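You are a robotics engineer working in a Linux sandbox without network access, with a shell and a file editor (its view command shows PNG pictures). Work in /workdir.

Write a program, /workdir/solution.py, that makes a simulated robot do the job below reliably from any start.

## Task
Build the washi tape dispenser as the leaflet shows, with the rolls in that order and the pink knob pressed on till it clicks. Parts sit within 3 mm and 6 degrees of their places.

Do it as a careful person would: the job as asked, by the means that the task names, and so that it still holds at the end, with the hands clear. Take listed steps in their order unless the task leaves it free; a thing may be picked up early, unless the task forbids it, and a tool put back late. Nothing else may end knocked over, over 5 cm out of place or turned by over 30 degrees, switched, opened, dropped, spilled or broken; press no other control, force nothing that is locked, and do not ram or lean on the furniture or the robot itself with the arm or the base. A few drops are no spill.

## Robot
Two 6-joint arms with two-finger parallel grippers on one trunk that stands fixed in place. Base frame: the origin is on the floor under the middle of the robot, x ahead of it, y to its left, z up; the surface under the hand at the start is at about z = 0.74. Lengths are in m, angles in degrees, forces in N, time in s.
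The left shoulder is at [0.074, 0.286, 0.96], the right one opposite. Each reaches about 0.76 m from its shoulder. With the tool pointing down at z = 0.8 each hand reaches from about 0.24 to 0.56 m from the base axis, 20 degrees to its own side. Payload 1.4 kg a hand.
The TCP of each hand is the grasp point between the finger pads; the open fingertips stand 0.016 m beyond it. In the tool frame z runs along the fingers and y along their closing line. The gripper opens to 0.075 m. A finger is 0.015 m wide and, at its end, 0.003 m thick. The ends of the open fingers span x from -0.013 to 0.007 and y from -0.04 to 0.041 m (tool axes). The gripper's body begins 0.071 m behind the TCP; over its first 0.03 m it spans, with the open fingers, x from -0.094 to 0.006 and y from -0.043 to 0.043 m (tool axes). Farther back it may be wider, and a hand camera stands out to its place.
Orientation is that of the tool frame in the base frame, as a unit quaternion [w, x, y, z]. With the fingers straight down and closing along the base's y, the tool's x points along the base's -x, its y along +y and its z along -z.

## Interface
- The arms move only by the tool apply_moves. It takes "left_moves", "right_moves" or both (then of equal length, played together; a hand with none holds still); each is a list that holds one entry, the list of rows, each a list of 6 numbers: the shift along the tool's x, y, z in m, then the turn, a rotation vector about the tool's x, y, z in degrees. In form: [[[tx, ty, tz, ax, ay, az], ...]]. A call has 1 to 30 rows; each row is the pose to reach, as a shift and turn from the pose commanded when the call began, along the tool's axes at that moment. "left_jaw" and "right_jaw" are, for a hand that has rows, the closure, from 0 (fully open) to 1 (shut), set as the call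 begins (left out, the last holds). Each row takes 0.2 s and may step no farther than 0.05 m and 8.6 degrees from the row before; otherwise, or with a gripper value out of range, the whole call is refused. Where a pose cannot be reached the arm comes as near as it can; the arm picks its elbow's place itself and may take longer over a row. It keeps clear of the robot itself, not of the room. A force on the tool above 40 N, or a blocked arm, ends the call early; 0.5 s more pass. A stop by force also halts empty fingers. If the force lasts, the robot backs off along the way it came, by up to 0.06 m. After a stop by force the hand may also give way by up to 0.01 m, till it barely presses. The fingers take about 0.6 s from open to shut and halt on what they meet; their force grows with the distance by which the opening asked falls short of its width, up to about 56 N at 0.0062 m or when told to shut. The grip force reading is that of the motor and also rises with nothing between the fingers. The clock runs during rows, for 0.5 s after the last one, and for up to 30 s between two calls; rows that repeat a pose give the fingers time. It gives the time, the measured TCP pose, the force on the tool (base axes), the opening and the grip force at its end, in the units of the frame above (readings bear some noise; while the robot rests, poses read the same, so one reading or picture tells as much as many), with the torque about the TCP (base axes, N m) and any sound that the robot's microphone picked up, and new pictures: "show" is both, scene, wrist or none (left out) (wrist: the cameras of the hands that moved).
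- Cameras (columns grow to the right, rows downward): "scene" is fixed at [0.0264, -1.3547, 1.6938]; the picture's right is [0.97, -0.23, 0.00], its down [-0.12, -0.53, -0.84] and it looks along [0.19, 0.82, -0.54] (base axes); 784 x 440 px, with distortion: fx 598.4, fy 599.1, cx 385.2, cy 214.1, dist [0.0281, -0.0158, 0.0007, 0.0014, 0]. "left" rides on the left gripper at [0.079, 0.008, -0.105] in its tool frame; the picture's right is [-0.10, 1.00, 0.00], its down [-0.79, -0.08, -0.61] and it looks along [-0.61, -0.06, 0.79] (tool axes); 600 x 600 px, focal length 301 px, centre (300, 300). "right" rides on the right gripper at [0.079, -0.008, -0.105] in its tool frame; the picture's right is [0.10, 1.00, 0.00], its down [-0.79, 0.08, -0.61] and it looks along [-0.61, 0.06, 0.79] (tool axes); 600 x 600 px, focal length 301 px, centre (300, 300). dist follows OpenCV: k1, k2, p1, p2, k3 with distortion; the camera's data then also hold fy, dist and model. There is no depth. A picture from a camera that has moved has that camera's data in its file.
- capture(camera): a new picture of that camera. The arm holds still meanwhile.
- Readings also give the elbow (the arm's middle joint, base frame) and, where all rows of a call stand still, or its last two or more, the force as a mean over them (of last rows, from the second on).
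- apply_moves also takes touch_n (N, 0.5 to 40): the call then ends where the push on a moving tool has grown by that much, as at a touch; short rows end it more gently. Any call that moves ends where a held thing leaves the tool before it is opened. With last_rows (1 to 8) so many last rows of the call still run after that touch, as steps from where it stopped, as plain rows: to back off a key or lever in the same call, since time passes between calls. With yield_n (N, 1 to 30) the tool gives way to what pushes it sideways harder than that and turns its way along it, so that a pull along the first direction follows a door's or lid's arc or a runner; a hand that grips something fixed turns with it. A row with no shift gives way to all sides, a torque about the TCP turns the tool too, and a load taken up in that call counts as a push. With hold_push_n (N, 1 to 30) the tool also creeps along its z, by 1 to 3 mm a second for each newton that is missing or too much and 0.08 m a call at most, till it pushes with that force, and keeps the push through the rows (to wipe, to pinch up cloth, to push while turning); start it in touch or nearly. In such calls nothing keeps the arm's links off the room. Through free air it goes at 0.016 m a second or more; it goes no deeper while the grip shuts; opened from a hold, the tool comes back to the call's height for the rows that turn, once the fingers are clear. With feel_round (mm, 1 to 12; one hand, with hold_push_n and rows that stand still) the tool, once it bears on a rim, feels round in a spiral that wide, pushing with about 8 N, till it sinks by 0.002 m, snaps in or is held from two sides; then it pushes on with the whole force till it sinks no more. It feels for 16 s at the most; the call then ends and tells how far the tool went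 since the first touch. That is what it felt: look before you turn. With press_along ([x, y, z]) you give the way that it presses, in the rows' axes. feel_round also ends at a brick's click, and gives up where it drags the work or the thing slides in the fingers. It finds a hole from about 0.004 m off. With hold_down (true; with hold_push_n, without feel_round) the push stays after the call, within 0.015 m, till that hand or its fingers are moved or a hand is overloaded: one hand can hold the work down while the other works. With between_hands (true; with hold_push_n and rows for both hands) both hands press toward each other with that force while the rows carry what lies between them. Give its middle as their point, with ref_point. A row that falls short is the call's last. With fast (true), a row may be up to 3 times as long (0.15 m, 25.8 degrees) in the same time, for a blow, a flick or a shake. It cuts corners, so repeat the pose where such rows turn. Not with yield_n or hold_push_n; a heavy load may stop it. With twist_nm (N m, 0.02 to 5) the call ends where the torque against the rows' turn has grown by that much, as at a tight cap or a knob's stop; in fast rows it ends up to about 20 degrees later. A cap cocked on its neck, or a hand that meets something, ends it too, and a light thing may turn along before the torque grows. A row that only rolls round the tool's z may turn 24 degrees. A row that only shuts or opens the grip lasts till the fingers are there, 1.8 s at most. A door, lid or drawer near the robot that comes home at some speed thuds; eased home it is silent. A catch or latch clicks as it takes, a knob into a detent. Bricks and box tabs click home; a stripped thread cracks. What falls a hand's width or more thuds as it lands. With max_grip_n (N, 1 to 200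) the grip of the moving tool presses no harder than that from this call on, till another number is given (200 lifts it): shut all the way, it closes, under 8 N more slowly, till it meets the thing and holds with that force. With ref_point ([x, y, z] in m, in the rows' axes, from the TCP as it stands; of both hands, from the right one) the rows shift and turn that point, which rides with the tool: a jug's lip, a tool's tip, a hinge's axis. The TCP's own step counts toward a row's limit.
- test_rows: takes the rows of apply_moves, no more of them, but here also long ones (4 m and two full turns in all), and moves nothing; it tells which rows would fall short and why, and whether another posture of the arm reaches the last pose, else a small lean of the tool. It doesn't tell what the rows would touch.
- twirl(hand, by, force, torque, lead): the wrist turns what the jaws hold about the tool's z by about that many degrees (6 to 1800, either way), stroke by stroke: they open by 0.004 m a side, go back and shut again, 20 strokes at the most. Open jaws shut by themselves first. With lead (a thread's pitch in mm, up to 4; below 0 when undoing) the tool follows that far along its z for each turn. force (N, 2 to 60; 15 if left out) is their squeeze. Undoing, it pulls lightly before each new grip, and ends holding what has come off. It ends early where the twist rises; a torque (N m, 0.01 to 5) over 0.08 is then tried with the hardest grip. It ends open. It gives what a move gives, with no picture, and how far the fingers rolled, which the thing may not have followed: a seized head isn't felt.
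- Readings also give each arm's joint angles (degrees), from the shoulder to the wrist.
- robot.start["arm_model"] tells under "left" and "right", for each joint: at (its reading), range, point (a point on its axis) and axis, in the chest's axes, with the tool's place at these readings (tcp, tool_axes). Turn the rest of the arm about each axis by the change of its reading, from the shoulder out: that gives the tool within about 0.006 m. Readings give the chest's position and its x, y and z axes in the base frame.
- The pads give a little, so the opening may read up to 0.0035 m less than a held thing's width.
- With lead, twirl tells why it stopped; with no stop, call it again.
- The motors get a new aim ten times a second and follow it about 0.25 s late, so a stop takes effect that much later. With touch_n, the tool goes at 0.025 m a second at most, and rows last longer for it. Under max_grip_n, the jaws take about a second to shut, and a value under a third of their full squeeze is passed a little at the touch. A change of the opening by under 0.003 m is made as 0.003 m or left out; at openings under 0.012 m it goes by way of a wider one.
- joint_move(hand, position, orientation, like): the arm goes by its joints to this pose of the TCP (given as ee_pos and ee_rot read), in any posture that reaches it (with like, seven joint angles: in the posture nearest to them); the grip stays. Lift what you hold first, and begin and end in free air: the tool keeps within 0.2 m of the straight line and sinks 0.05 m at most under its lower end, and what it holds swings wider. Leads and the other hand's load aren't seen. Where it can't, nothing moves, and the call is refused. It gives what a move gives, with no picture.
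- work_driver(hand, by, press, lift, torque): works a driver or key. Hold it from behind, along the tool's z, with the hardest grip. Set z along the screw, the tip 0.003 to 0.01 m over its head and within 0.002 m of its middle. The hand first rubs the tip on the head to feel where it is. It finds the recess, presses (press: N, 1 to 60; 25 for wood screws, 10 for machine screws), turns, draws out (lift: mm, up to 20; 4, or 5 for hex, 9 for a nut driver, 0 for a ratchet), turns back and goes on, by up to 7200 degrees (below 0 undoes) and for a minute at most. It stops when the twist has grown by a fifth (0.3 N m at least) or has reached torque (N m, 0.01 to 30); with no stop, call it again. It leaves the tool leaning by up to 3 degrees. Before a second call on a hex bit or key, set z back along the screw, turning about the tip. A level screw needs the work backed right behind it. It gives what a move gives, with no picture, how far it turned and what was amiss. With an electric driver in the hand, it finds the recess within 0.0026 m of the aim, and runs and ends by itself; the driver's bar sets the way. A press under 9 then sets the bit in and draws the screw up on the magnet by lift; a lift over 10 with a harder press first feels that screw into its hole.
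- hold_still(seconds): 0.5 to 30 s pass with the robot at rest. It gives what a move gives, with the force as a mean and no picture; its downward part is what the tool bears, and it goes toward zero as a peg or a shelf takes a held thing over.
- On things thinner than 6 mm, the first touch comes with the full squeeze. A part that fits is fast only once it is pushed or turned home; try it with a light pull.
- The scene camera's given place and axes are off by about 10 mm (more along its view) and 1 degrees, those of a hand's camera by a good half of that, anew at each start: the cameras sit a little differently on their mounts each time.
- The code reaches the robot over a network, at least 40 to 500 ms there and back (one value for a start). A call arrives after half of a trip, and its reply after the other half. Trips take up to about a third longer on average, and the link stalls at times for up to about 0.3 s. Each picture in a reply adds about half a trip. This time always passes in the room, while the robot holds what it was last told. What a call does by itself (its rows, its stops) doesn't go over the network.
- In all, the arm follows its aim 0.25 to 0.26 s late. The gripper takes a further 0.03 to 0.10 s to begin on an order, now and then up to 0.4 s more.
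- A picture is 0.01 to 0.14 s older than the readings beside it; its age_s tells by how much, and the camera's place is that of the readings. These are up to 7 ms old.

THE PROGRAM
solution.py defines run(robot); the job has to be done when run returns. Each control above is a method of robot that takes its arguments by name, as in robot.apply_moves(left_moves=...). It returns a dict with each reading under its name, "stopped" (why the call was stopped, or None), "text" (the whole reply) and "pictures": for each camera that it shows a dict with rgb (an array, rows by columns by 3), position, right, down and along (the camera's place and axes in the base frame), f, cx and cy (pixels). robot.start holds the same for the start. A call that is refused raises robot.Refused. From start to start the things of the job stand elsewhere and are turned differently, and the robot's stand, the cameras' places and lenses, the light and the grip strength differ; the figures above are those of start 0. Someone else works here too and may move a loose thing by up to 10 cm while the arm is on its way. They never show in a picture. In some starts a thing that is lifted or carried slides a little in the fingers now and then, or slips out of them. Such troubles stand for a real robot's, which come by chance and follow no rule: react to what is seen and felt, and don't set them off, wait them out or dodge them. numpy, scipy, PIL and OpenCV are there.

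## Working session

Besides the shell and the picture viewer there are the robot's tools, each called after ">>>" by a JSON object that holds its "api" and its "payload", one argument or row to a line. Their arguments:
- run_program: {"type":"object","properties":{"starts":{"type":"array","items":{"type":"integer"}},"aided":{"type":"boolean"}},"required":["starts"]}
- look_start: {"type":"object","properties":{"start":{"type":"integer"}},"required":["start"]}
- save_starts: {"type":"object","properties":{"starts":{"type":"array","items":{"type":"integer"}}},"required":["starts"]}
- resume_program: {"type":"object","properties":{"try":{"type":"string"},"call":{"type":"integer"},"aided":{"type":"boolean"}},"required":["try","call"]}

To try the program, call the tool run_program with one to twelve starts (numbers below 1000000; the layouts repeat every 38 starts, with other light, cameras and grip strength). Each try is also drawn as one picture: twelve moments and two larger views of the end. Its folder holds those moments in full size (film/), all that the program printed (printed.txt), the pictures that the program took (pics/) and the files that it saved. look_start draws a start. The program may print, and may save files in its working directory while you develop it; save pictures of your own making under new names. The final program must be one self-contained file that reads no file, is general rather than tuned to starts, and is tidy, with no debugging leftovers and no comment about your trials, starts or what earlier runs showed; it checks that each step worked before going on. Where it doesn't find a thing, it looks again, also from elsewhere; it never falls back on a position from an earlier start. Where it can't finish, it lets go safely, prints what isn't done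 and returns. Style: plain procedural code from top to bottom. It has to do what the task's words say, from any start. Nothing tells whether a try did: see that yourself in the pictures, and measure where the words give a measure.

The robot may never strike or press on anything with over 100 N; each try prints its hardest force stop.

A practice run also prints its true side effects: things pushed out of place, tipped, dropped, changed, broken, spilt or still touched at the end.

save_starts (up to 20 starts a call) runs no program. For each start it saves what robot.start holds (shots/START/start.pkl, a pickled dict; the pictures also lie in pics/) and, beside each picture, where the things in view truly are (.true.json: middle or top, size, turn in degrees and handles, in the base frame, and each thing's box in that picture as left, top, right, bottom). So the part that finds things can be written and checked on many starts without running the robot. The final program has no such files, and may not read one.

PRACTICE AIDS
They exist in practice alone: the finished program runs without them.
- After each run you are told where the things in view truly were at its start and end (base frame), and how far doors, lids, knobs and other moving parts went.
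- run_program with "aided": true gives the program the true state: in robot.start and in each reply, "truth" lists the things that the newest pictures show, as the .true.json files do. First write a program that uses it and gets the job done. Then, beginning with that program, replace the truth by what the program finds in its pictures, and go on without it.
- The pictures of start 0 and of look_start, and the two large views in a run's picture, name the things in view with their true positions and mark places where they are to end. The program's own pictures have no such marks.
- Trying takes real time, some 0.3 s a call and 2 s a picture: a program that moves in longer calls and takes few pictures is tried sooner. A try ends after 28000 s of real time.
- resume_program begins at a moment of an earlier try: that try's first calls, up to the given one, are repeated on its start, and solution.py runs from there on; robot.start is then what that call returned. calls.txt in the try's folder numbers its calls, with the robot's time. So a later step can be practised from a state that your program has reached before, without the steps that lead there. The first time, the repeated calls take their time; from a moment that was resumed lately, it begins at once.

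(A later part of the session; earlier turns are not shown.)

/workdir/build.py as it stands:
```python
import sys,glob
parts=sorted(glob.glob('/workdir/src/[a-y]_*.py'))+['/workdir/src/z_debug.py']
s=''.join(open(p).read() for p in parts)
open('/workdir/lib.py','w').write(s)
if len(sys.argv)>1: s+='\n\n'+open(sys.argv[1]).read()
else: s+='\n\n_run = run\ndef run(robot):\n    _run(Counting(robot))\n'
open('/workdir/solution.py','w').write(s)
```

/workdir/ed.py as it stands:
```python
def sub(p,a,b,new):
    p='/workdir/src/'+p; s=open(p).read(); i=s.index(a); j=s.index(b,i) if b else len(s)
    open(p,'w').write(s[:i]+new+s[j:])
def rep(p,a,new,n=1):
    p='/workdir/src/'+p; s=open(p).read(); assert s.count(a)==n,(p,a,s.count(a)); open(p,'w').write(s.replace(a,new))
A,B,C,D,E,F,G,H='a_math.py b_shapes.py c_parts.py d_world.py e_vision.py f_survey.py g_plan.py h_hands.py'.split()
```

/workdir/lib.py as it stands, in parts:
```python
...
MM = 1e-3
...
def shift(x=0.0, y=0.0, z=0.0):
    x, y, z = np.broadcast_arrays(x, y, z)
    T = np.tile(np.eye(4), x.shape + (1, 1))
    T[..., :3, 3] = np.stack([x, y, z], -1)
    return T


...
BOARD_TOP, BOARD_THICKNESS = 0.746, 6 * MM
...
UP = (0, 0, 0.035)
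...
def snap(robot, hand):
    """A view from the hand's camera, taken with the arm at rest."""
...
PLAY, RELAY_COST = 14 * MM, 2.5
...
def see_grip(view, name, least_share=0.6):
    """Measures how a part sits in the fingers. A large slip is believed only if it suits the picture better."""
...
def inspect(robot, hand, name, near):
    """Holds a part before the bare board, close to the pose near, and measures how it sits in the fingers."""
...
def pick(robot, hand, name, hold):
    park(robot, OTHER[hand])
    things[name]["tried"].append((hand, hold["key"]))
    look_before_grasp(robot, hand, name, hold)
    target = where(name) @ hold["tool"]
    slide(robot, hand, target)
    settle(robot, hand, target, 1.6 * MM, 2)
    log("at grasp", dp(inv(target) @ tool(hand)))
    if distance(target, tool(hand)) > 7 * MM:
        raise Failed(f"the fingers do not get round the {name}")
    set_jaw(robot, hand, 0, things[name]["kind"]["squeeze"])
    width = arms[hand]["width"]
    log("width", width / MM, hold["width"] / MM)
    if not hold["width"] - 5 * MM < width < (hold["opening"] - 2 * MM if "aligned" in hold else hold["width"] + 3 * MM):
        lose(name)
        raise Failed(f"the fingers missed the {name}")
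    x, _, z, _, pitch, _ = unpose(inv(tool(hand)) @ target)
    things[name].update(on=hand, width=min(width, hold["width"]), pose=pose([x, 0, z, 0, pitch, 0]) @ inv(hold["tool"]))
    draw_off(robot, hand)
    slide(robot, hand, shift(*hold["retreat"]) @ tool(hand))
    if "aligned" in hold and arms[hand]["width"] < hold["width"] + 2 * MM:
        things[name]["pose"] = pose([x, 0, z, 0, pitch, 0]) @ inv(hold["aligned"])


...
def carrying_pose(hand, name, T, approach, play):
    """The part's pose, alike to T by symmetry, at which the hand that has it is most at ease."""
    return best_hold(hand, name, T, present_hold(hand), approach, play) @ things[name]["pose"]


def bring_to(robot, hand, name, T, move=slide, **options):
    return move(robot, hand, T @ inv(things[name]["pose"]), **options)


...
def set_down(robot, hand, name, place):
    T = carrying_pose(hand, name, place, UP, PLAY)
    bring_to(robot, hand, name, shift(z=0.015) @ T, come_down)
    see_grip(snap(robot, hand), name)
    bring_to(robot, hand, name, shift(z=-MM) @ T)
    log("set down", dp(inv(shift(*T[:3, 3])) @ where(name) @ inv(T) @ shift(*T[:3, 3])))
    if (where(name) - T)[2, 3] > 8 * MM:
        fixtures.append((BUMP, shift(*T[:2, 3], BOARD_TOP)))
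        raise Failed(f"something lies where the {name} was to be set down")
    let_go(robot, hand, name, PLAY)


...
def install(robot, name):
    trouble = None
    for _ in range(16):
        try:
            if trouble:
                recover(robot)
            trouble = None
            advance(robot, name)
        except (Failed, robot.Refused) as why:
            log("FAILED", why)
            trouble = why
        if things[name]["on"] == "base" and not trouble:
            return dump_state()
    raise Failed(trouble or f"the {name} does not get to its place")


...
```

```bash
cd /workdir && cat src/e_vision.py src/f_survey.py
```

```text
# ---------------------------------------------------------------- seeing

def view_from(picture, hand):
    arm = arms[hand]
    image = cv2.GaussianBlur(picture["rgb"].astype(np.float32), (0, 0), 0.6)
    return dict(image=image, f=picture["f"], centre=np.array([picture["cx"], picture["cy"]]) - 0.5, hand=hand,
                q=arm["q"], width=arm["width"], camera=tool(hand) @ arm["mount"])


def snap(robot, hand):
    """A view from the hand's camera, taken with the arm at rest."""
    for _ in range(4):
        before = arms[hand]["motors"]
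        reply = send(robot, hand, [arms[hand]["aim"]], rest=0, show="wrist")
        if abs(arms[hand]["motors"] - before).max() < 0.4 * DEG:
            break
        log("still moving", (arms[hand]["motors"] - before) / DEG)
    return log_view(view_from(reply["pictures"][hand], hand))


def pixels(view, points):
    """Pixels of points given in the camera's frame."""
    return points[..., :2] / np.maximum(points[..., 2:], MM) * view["f"] + view["centre"]


def rays_through(view, uv):
    rays = np.c_[(uv - view["centre"]) / view["f"], np.ones(len(uv))] @ view["camera"][:3, :3].T
    return rays / np.linalg.norm(rays, axis=1, keepdims=True)


def in_picture(view, uv, border=0):
    return ((uv >= border) & (uv <= np.array(view["image"].shape[1::-1]) - 1 - border)).all(-1)


def sample(image, uv):
    uv = np.clip(np.rint(uv), 0, np.array(image.shape[1::-1]) - 1).astype(int)
    return image[uv[..., 1], uv[..., 0]]


def surroundings(view, *without):
    """What else the view shows: the room, the camera's own hand and the other arm."""
    hand = view["hand"]
    other = arms[OTHER[hand]]
    own = hand_scene(tool_at(hand, view["q"]), view["width"])[:2] + [(PALM[:1], tool_at(hand, view["q"]))]
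    return [item for item in room(*without) if item[0] is not LEAFLET_ROOM] + own + hand_scene(tool(OTHER[hand]), other["width"])


def edges(view, solids, T, others, gap=2 * MM):
    """Points on the edges that should show, their normals in the picture and the step of log colour across them."""
    X, eye = inv(view["camera"]) @ T, view["camera"][:3, 3]
    points, tangents = outline(solids, gap, inv(X)[:3, 3])
    seen = carry(X, points)
    uv = pixels(view, seen)
    along = pixels(view, carry(X, points + 0.1 * MM * tangents)) - uv
    length = np.linalg.norm(along, axis=1)
    spaced = np.diff(np.floor(np.cumsum(np.minimum(length * gap / (0.1 * MM) / 2, 1)) + 0.5), prepend=0) > 0
    keep = spaced & (seen[:, 2] > 0.03) & in_picture(view, uv, 4) & (length * seen[:, 2] > 0.02 * MM * view["f"])
    points, seen, uv, normals = points[keep], seen[keep], uv[keep], along[keep, ::-1] * [-1, 1] / length[keep, None]
    scene = [(solids, T)] + others
    keep = cast(scene, eye, rays_through(view, uv))[0] > np.linalg.norm(seen, axis=1) - MM
    points, uv, normals = points[keep], uv[keep], normals[keep]
    beside = uv + np.array([-3, -0.75, 0.75, 3])[:, None, None] * normals
    rays = rays_through(view, beside.reshape(-1, 2))
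    depth, colour, owner = cast(scene, eye, rays)
    x, y, z = carry(inv(tool_at(view["hand"], view["q"])), eye + rays * np.minimum(depth, 1)[:, None]).T
    colour -= 1.3 * ((owner == 0) & (view["width"] < 0.02) & (abs(y) < 0.01) & (abs(x + 0.04) < 0.03) & (abs(z) < 0.025))[:, None]
    steps = np.diff(colour.reshape(4, -1, 3), axis=0)
    size = np.linalg.norm(steps, axis=2)
    keep = (size[1] > 0.25) & (size[[0, 2]].max(0) < 0.5 * size[1]) & (owner.reshape(4, -1)[1:3] == 0).any(0)
    return points[keep], normals[keep], steps[1, keep]


def edge_hits(view, uv, normals, steps, reach):
    """Along each normal: where the picture has steps of the expected kind, and how strong they are."""
    offsets = np.arange(-reach - 1, reach + 2.0)
    profile = 0
    for aside in (-1.5, 0, 1.5):
        line = (uv + aside * normals[:, ::-1] * [1, -1])[:, None] + offsets[:, None] * normals[:, None]
        profile += cv2.remap(view["image"], line.astype(np.float32), None, cv2.INTER_LINEAR, borderMode=cv2.BORDER_REPLICATE) / 3
    level = cv2.blur(profile, (9, 1), borderType=cv2.BORDER_REPLICATE)[:, 1:-1] if reach > 5 else profile.mean(1, keepdims=True)
    change = (profile[:, 2:] - profile[:, :-2]) / (level + 8)
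    wanted = steps - 0.8 * steps.mean(1, keepdims=True)
    wanted /= np.linalg.norm(wanted, axis=1, keepdims=True)
    size = np.linalg.norm(change, axis=2)
    strength = np.sqrt(np.maximum(np.einsum("nlc,nc->nl", change, wanted), 0) * size)
    a, b, c = strength[:, :-2], strength[:, 1:-1], strength[:, 2:]
    peak = (b > a) & (b >= c) & (b > 0.06) & (b > 0.45 * size[:, 1:-1])
    return (offsets[2:-2] + peak * 0.5 * (a - c) / np.minimum(a - 2 * b + c, -1e-6),
            np.minimum(peak * b / (0.35 * np.linalg.norm(steps, axis=1, keepdims=True)), 1))


def fit(view, solids, expected, others, spread, axes=np.eye(4), reaches=(14, 6, 3), start=None):
    """Moves a model onto its edges in the picture. The spread (mm, degrees) about the expected pose is along the axes.

    Returns the pose and the share of its edges that were found.
    """
    turned = np.kron(np.eye(2), axes[:3, :3].T @ expected[:3, :3])
    prior = turned.T @ np.diag((np.array(spread) * ([MM] * 3 + [DEG] * 3)) ** -2.0) @ turned
    T = expected if start is None else start
    to_camera = inv(view["camera"])
    for reach in reaches:
        points, normals, steps = edges(view, solids, T, others)
        if len(points) < 10:
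            return expected, 0.0
        uv = pixels(view, carry(to_camera @ T, points))
        places, strengths = edge_hits(view, uv, normals, steps, reach)
        each = np.arange(len(points))
        for width in np.geomspace(0.7 * reach, max(1, reach / 6), 6):
            X = to_camera @ T
            seen = carry(X, points)
            misses = places - ((pixels(view, seen) - uv) * normals).sum(1, keepdims=True)
            scores = strengths / (1 + (misses / width) ** 2) ** 2
            best = scores.argmax(1)
            miss, weight = misses[each, best], scores[each, best] / width**2
            pull = np.c_[normals, -(normals * seen[:, :2]).sum(1) / seen[:, 2]] * view["f"] / seen[:, 2:] @ X[:3, :3]
            J = np.c_[pull, np.cross(points, pull)]
            T = T @ pose(np.linalg.solve(J.T @ (J * weight[:, None]) + prior, J.T @ (weight * miss) - prior @ unpose(inv(expected) @ T)))
    good = (abs(miss) < 1.2) & (strengths[each, best] > 0.2)
    log_fit(view, T, points, good)
    return T, float(good.mean())


def edge_scores(view, solids, T, candidates, others):
    """For many poses near T, how well the model's edges lie on the picture's."""
    level = np.log(cv2.GaussianBlur(view["image"], (0, 0), 2.4) + 10)
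    slopes = np.stack([cv2.Sobel(level, -1, 1, 0), cv2.Sobel(level, -1, 0, 1)], -1).reshape(*level.shape[:2], 6) / 8
    points, normals, steps = edges(view, solids, T, others, 5 * MM)
    wanted = (steps[:, :, None] * normals[:, None]).reshape(-1, 6) / np.linalg.norm(steps, axis=1, keepdims=True)
    return np.concatenate([np.clip((sample(slopes, pixels(view, carry(batch, points))) * wanted).sum(2), 0, 0.07).sum(1)
                           for batch in np.array_split(inv(view["camera"]) @ candidates, len(candidates) // 500 + 1)])


def best_of(view, solids, T, candidates, others):
    scores = edge_scores(view, solids, T, candidates, others)
    return candidates[scores.argmax()] if scores.any() else T


def levels(view):
    """The picture's log colours, with its colour cast taken out by the board's known colour."""
    if "levels" not in view:
        level = np.log(view["image"] + 5)
        uv = np.mgrid[10:600:20, 10:600:20].reshape(2, -1).T
        bare = abs(cast(surroundings(view), view["camera"][:3, 3], rays_through(view, uv))[1] - np.log(SLATE)).max(1) < 0.01
        if bare.sum() > 40:
            off = np.median(sample(level, uv[bare]) - np.log(np.array(SLATE) + 5), 0)
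            level -= np.clip(off - off.mean(), -0.1, 0.1).astype(np.float32)
        view["levels"] = level
    return view["levels"]


def likeness(view, colour, shade=0.0):
    """For each pixel, from 0 to 1, how well it suits this colour; shade lets darker pixels pass."""
    if (colour, shade) not in view:
        own = np.log(np.array(colour, np.float32) + 5)
        strength = np.linalg.norm(own - own.mean())
        hue = (own - own.mean()) / strength
        difference = levels(view) - own
        brightness = difference.mean(2)
        along, across = difference @ hue, difference @ np.cross(hue, np.ones(3, np.float32) / 3**0.5)
        tint = (along / max(0.16, 0.42 * strength)) ** 2 + (across / 0.17) ** 2
        darkest = {WHITE: -0.85, WOOD: -1.6}.get(colour, -1.3) - shade
        view[colour, shade] = (brightness > darkest) * (brightness < (0.3 if colour == WALNUT else 0.6)) / (1 + tint**3)
    return view[colour, shade]


def coloured(view, what, T, others):
    """The share of the thing that is in sight, and how well that part has its colour."""
    uv = pixels(view, carry(inv(view["camera"]) @ T, what["inner"][:150]))
    rays = rays_through(view, uv)
    _, colour, owner = cast([(what["solids"], T)] + others, view["camera"][:3, 3], rays)
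    tint = colour - np.log(what["colour"])
    seen = in_picture(view, uv) & (owner == 0)
    own = seen & (np.ptp(tint, axis=1) < 0.01)
    if own.sum() < 6:
        return seen.mean(), 0.0
    return seen.mean(), np.average(sample(likeness(view, what["colour"], 0.6), uv[own]), weights=np.exp(3 * tint[own, 0]))


def guesses(view, what, rest, yaws, count):
    """Scores and poses, best first, at which the outline of a resting thing would enclose its colour in the picture."""
    match, eye = likeness(view, what["colour"]), view["camera"][:3, 3]
    size = what["inner"].std(0).max()
    stride = 3 if size < 0.04 else 4
    near = cv2.blur(match, (9, 9)) > 0.2
    if what["hollow"]:
        near = cv2.morphologyEx(near.astype(np.uint8), cv2.MORPH_CLOSE, np.ones((91, 91), np.uint8)) > 0
    uv = np.argwhere(cv2.dilate(near.astype(np.uint8), np.ones((11, 11), np.uint8))[::stride, ::stride])[:, ::-1] * stride
    rays = rays_through(view, uv)
    rays = rays[rays[:, 2] < -0.25]
    spots = eye + rays * ((rest[2, 3] - eye[2]) / rays[:, 2:])
    spots += rays * (-BOARD_THICKNESS / rays[:, 2] * ~on_board(spots, 8 * MM))[:, None]
    spots = spots[may_lie(what, spots, eye)]
    spots = spots[::len(spots) // 4000 + 1]
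    heights = what["inner"] @ rest[2, :3]
    probes = what["inner"][heights > (np.percentile(heights, 75) if what["hollow"] or what["colour"] == WHITE else -1)][:60]
    around = np.array([np.cos(np.arange(16) * np.pi / 8), np.sin(np.arange(16) * np.pi / 8)])
    corners = np.vstack([body["corners"] for body in what["solids"]])
    to_camera, found, chosen = inv(view["camera"]), [], []
    centres = carry(to_camera, spots)[:, None]
    for turned in rz(yaws) @ rest:
        R = to_camera[:3, :3] @ turned[:3, :3]
        score = sample(match, pixels(view, centres + probes @ R.T)).mean(1)
        likely = np.flatnonzero(score > 0.4)
        rim = pixels(view, centres[likely] + corners @ R.T)
        ring = np.take_along_axis(rim, (rim @ around).argmax(1)[..., None], 1) + 3.5 * around.T
        score = score[likely] - 0.8 * np.where(in_picture(view, ring), sample(match, ring), 0.5).mean(1)
        found += [(score[k], shift(*(spots[likely[k]] - turned[:3, 3])) @ turned) for k in np.argsort(-score)[:30]]
    for score, T in sorted(found, key=lambda item: -item[0]):
        if score > 0.35 and len(chosen) < count and all(np.linalg.norm((T - U)[:3, 3]) > 2 * size for _, U in chosen):
            chosen.append((score, T))
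    return chosen


def on_board(spots, margin=0.0):
    """Whether these points are over the board; all are, as long as its place is not known."""
    boards = [T for solids, T in fixtures if solids is BOARD]
    return outside(BOARD[0], carry(inv(boards[0]), spots) * [1, 1, 0] - [0, 0, 7 * MM]) < margin if boards else spots[:, 0] > 0


def may_lie(what, spots, eye):
    """Whether a thing may be seen at these points: not behind the leaflet, and on the board if it looks like the table."""
    x, y = spots[:, 0], spots[:, 1]
    if what is BASE:
        return (x > 0.3) & (x < 0.72) & (abs(y) < 0.35)
    if what["colour"] == WOOD:
        return on_board(spots, 5 * MM)
    far = np.linalg.norm(spots - eye, axis=1)
    hidden = cast([item for item in fixtures if item[0] is LEAFLET_ROOM], eye, (spots - eye) / far[:, None])[0] < far
    return (x > 0.15) & (x < 0.85) & (abs(y) < 0.7) & ~hidden


def turned_round(view, name, T):
    """The knob and the lying bar look much the same either way round. Returns the other way's pose if that is the true one."""
    X = inv(view["camera"]) @ T
    eye, t = inv(X)[:3, 3], np.arange(24) * 15 * DEG
    if name == "knob" and abs(eye[1]) > 0.25 * np.linalg.norm(eye):
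        rings = [np.c_[r * np.cos(t), np.full(24, 8.75 * np.sign(eye[1])), r * np.sin(t)] * MM for r in (1.5, 8)]
        middle, around = [np.median(sample(view["image"], pixels(view, carry(X, ring))).sum(1)) for ring in rings]
        if (middle < 0.78 * around) == (eye[1] < 0):
            return T @ rz(180)
    if name == "bar" and T[2, 2] < 0.7:
        (_, share), (other, other_share) = [fit(view, LYING_BAR, U, surroundings(view, name), (2, 2, 1, 2, 2, 2), reaches=(5, 3))
                                            for U in (T, T @ shift(z=5.5 * MM) @ rx(180))]
        log("ridge", share, other_share)
        if other_share > share + 0.08:
            return other
    return None


# ---------------------------------------------------------------- calibration
# The readings are off by joint offsets, a shifted foot and a shifted camera. The open fingers in the picture tell
# where the camera sits, and pictures of the dispenser's base from several sides tell the rest.

def begin(robot):
    start = robot.start
    for hand in HANDS:
        axes, picture = start["arm_model"][hand]["point"], start["pictures"][hand]
        foot = shift(*(np.array(start["chest position"]) + [axes[0][0], axes[0][1], axes[1][2]]))
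        mount = inv(read_pose(start, hand)) @ read_camera(picture)
        arms[hand] = dict(foot=foot, true_foot=foot, offsets=np.zeros(6), mount=mount, given_mount=mount, q=np.zeros(6),
                          park=angles(inv(foot) @ shift(0.28, 0.47 * SIDE[hand], 0.97) @ DOWN), views=[])
    note(start)
    kinds = {"base": BASE, "dowel": DOWEL, "left cheek": CHEEK, "right cheek": CHEEK, "bar": BAR, "knob": KNOB, **ROLLS}
    things.update({name: dict(kind=what, on=None, pose=None, last=shift(0.4, 0, BOARD_TOP), tried=[]) for name, what in kinds.items()})
    fixtures[:] = [(PLATFORM, shift(z=arms["left"]["foot"][2, 3])), (TABLE, shift(0.6, 0, BOARD_TOP))]
    for hand in HANDS:
        take_aim(robot, hand)


def place_base(T):
    things["base"].update(pose=T, seen=True)
    fixtures[2:] = [(BOARD, T)] + [(LEAFLET_ROOM, T @ shift(0.145, y, -BOARD_THICKNESS)) for y in (-0.2, 0.2)]


def rough_base(view, expected):
    """The base's pose in a view whose camera may be some degrees off."""
    X = inv(view["camera"]) @ expected
    sight = X[:3, 3] / np.linalg.norm(X[:3, 3])
    grid = np.arange(-0.17, 0.171, 0.012)
    turns = products(products(turn(0, grid), turn(1, grid)), np.array([pose(np.r_[0, 0, 0, sight * a * DEG]) for a in (-7, -3.5, 0, 3.5, 7)]))
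    others = surroundings(view, "base")[-6:]
    T = best_of(view, BASE["solids"], expected, view["camera"] @ turns @ X, [(BOARD, expected)] + others)
    found = []
    for pockets in (0, 1, -1):
        start = T @ shift(y=pockets * POCKET_PITCH)
        found.append(fit(view, BASE["solids"], expected, [(BOARD, start)] + others, (20, 20, 20, 6, 6, 6), reaches=(16, 10, 6, 3, 3), start=start))
        if found[-1][1] > 0.93:
            break
    return max(found, key=lambda item: item[1])


def look_from(robot, hand, T):
    """The view from a tool pose, or None if the arm does not get there."""
    try:
        travel(robot, hand, T)
    except Failed:
        return None
    return snap(robot, hand)


def find_base(robot, hand):
    for x, y, pitch in ((0.38, 0.06, 18), (0.46, 0.0, 25), (0.36, 0.2, 15), (0.3, -0.03, 10)):
        view = look_from(robot, hand, shift(x, y * SIDE[hand], 0.98) @ ry(-pitch) @ DOWN)
        if view is None:
            continue
        found = [rough_base(view, T) for _, T in guesses(view, BASE, shift(z=BOARD_TOP), range(-10, 11, 5), 2)]
        T, share = max(found, key=lambda item: item[1], default=(None, 0))
        log("first base view", share)
        if share > 0.8:
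            arms[hand]["views"].append(dict(view, base=inv(view["camera"]) @ T))
            return T
    raise Failed("the dispenser's base is not in sight")


def base_views(hand, count):
    """Tool poses that show the base, as unlike each other as the arm allows."""
    turns = products(products(rz(np.arange(-100, 101, 20)), ry(-np.arange(-10, 51, 15))), rx([-25, 0, 25]) @ DOWN)
    tools = shift(*things["base"]["pose"][:3, 3]) @ products(turns, shift(x=[-0.015, -0.03], z=[-0.12, -0.19]))
    q = angles_for(hand, tools)
    q = q[(leeway(hand, q) > 8) & (tools[:, 2, 3] > BOARD_TOP + 0.10)]
    q = q[arm_clearance(hand, q, FULL_OPENING, obstacles(hand)) > 0.025]
    chosen = [arms[hand]["q"]]
    for _ in range(count):
        chosen.append(q[np.linalg.norm((q[:, None] - chosen) * [2, 1, 1, 1, 1.5, 0.7], axis=2).min(1).argmax()])
    return tool_at(hand, np.array(sorted(chosen[1:], key=lambda q: q[5])))


def calibrate_mount(hand, views):
    """The camera's place on the hand, from the fingers' outline in the mean of some views."""
    arm = arms[hand]
    view = dict(views[0], image=np.mean([view["image"] for view in views], 0), camera=arm["given_mount"])
    shapes = [[hull(body["corners"] / MM + [0, s * view["width"] / 2 / MM, 0]) for body in FINGERS[s]] for s in (1, -1)]
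    tips, roots = [[solid(shape, BLACK) for finger in shapes for shape in finger[part]] for part in (slice(2), slice(2, 3))]
    across, along = np.arange(-14, 15) * MM, np.arange(-20, 21, 2) * MM
    shifts = view["camera"] @ shift(*np.meshgrid(across, across, along)).reshape(-1, 4, 4) @ inv(view["camera"])
    T = best_of(view, tips, shift(), shifts, [(roots + PALM[:1], shift())])
    T, share = fit(view, tips, shift(), [(roots + PALM[:1], T)], (6, 6, 8, 0.4, 0.4, 0.4), reaches=(5, 3, 3), start=T)
    arm["finger_mount"] = inv(T) @ arm["given_mount"] if share > 0.5 else None
    log("mount", hand, share, unpose(inv(arm["given_mount"]) @ inv(T) @ arm["given_mount"]) / ([MM] * 3 + [DEG] * 3))


def calibrate():
    """Fits both arms' errors and the base's place to all views of the base."""
    base = things["base"]["pose"]
    scale = np.r_[np.tile([3 * DEG] * 6 + [9 * MM] * 3 + [0.4 * DEG] * 3 + [4 * MM] * 3 + [0.5 * DEG] * 3, 2), 0.1, 0.1, 10 * DEG]
    hands = [hand for hand in HANDS if arms[hand]["views"]]
    angles_seen = {hand: np.array([view["q"] for view in arms[hand]["views"]]) for hand in hands}
    bases_seen = {hand: np.array([view["base"] for view in arms[hand]["views"]]) for hand in hands}

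    def adopt(x):
        for hand, errors in zip(HANDS, (x * scale)[:36].reshape(2, 3, 6)):
            arm = arms[hand]
            arm.update(offsets=errors[0], true_foot=arm["foot"] @ pose(errors[1]), mount=arm["given_mount"] @ pose(errors[2]))
        dx, dy, yaw = (x * scale)[36:]
        return shift(base[0, 3] + dx, base[1, 3] + dy, BOARD_TOP) @ turn(2, yaw)

    def misfit(x):
        T, misses = adopt(x), [x]
        for hand in hands:
            arm = arms[hand]
            seen = tool_at(hand, angles_seen[hand]) @ arm["mount"] @ bases_seen[hand]
            misses.append((unpose(inv(T) @ seen) / ([1.0 * MM] * 3 + [0.3 * DEG] * 3)).ravel())
            if arm.get("finger_mount") is not None:
                misses.append(unpose(inv(arm["mount"]) @ arm["finger_mount"]) / ([0.7 * MM] * 3 + [0.3 * DEG] * 3))
        return np.concatenate(misses)

    result = least_squares(misfit, np.zeros(39), loss="soft_l1", f_scale=2.0, max_nfev=25)
    place_base(adopt(result.x))
    log("calibrated", np.sqrt(np.mean(result.fun[39:] ** 2)), things["base"]["pose"][:3, 3] / MM)


def calibrate_arm(robot, hand):
    arm = arms[hand]
    T = find_base(robot, hand)
    if things["base"]["pose"] is None:
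        place_base(shift(T[0, 3], T[1, 3], BOARD_TOP))
    calibrate()
    views = []
    for target in base_views(hand, 6):
        view = look_from(robot, hand, target)
        if view is None:
            continue
        views.append(view)
        T, share = rough_base(view, things["base"]["pose"])
        log("base view", share)
        if share > 0.8:
            arm["views"].append(dict(view, base=inv(view["camera"]) @ T))
            calibrate()
    calibrate_mount(hand, views)
    calibrate()


# ---------------------------------------------------------------- finding the parts

def measure(view, name, expected, spread, search=False):
    """A thing's pose near where it is expected, or with search farther off, and from 0 to 1 how surely it is there."""
    what, others = things[name]["kind"], surroundings(view, name)
    T, share = fit(view, what["solids"], expected, others, spread, reaches=(8, 5, 3))
    if search and share < 0.9:
        far, far_share = fit(view, what["solids"], expected, others, np.array(spread) * [2, 2, 1, 2.5, 2.5, 2], reaches=(24, 16, 10, 5, 3))
        if far_share > share + 0.04:
            T, share = far, far_share
    in_sight, match = coloured(view, what, T, others)
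    log("measure", name, share, in_sight, match, unpose(T @ shift(*-expected[:3, 3]) @ inv(expected @ shift(*-expected[:3, 3])))[3:] / DEG, (T - expected)[:3, 3] / MM)
    return T, share * min(1, match / (0.45 if what["hollow"] else 0.7)) * min(1, in_sight / 0.3)


def sightings(views, name, rests, heights=(0,)):
    """Where the views seem to show a loose part: pairs of sureness and pose, the surest first."""
    what, found = things[name]["kind"], []
    scene = room(name)
    taken = [item for item in scene if any(item[0] is thing["kind"]["solids"] for thing in things.values())]
    for height in heights:
        for rest, yaws in rests:
            likely = [(score - 0.5 * distance(T, view["camera"]), view, T) for view in views
                      for score, T in guesses(view, what, shift(z=BOARD_TOP + height) @ rest, yaws, 4 if what["colour"] == WOOD else 2)
                      if (clearance(carry(T, what["inner"]), taken) < 0).mean() < 0.3
                      and clearance(carry(T, what["skin"]), scene).min() < 0.022]
            for _, view, T in sorted(likely, key=lambda item: -item[0])[:5]:
                T, sureness = measure(view, name, T, (10, 10, 1, 1, 1, 10))
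                if 0.2 < sureness < 0.85:
                    tilted, tilted_sureness = measure(view, name, T, (10, 10, 8, 12, 12, 12))
                    if tilted_sureness > sureness + 0.08:
                        T, sureness = tilted, tilted_sureness - 0.08
                found.append((sureness, T))
                if sureness > 0.85 and len(heights) == 1:
                    return found[-1:]
    log("sightings", name, [(round(s, 2), (T[:3, 3] / MM).round()) for s, T in sorted(found, key=lambda item: -item[0])[:4]])
    return sorted([item for item in found if item[0] > 0.35], key=lambda item: -item[0])


def overviews(robot, hand):
    """Views of this hand's side of the table."""
    x, y, _ = fixtures[2][1][:3, 3]
    views = [look_from(robot, hand, shift(min(x + ahead, 0.56), y + aside * SIDE[hand], 0.96) @ ry(-pitch) @ DOWN)
             for ahead, aside, pitch in ((-0.17, 0.06, 0), (-0.02, 0.22, 20), (-0.17, 0.28, 0))]
    return [view for view in views if view is not None]


def place_leaflet(views):
    base = where("base")
    places = shift(*np.meshgrid(np.arange(0.13, 0.23, 0.005), np.arange(-0.2, 0.2, 0.01)), -BOARD_THICKNESS)
    candidates = products(base @ places, rz(np.arange(-12, 13, 2)))
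    scores = sum(edge_scores(view, LEAFLET, base @ shift(0.18, 0, -BOARD_THICKNESS), candidates, surroundings(view)[:-3]) for view in views)
    fixtures[3:] = [(LEAFLET_ROOM, candidates[np.argmax(scores)])]
    log("leaflet", dp(inv(base) @ fixtures[3][1]))


def survey(robot):
    views = []
    for hand in HANDS:
        park(robot, OTHER[hand])
        calibrate_arm(robot, hand)
        views += overviews(robot, hand)
    for view in views:
        view["camera"] = tool_at(view["hand"], view["q"]) @ arms[view["hand"]]["mount"]
    place_leaflet(views)
    for name, thing in list(things.items())[1:]:
        thing["pose"] = next((T for sureness, T in sightings(views, name, thing["kind"]["rests"]) if sureness > 0.55), None)
        log("spot", name, None if thing["pose"] is None else thing["pose"][:3, 3] / MM)
    cheeks = [things[hand + " cheek"] for hand in HANDS]
    if all(cheek["pose"] is not None for cheek in cheeks) and cheeks[0]["pose"][1, 3] < cheeks[1]["pose"][1, 3]:
        cheeks[0]["pose"], cheeks[1]["pose"] = cheeks[1]["pose"], cheeks[0]["pose"]
    for name, stand in (("left cheek", CHEEK_HOLDER), ("right cheek", CHEEK_HOLDER), ("dowel", DOWEL_RESTS)):
        if things[name]["pose"] is not None:
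            T = where(name)
            fixtures.append((stand, shift(*T[:3, 3]) @ turn(2, np.arctan2(-T[0, 1], T[1, 1]))))
```

```bash
cd /workdir && python3 - <<'E'
exec(open('/workdir/ed.py').read())
rep(H,'''    T = carrying_pose(hand, name, place, UP, PLAY)
    bring_to(robot, hand, name, shift(z=0.015) @ T, come_down)
    see_grip(snap(robot, hand), name)
''','''    T = carrying_pose(hand, name, place, UP, PLAY)
    if T[2, 3] > BOARD_TOP + 0.03:
        inspect(robot, hand, name, shift(z=0.03) @ T)
    bring_to(robot, hand, name, shift(z=0.015) @ T, come_down)
    see_grip(snap(robot, hand), name)
''')
rep(H,'''    if not hold["width"] - 5 * MM < width < (hold["opening"] - 2 * MM if "aligned" in hold else hold["width"] + 3 * MM):
''','''    least, most = (hold["width"] - 8 * MM, hold["opening"] - 2 * MM) if "aligned" in hold else (hold["width"] - 5 * MM, hold["width"] + 3 * MM)
    if not least < width < most:
''')
rep(H,'for _ in range(16):','for _ in range(24):')
E
python3 build.py
```

```text
(no output)
```

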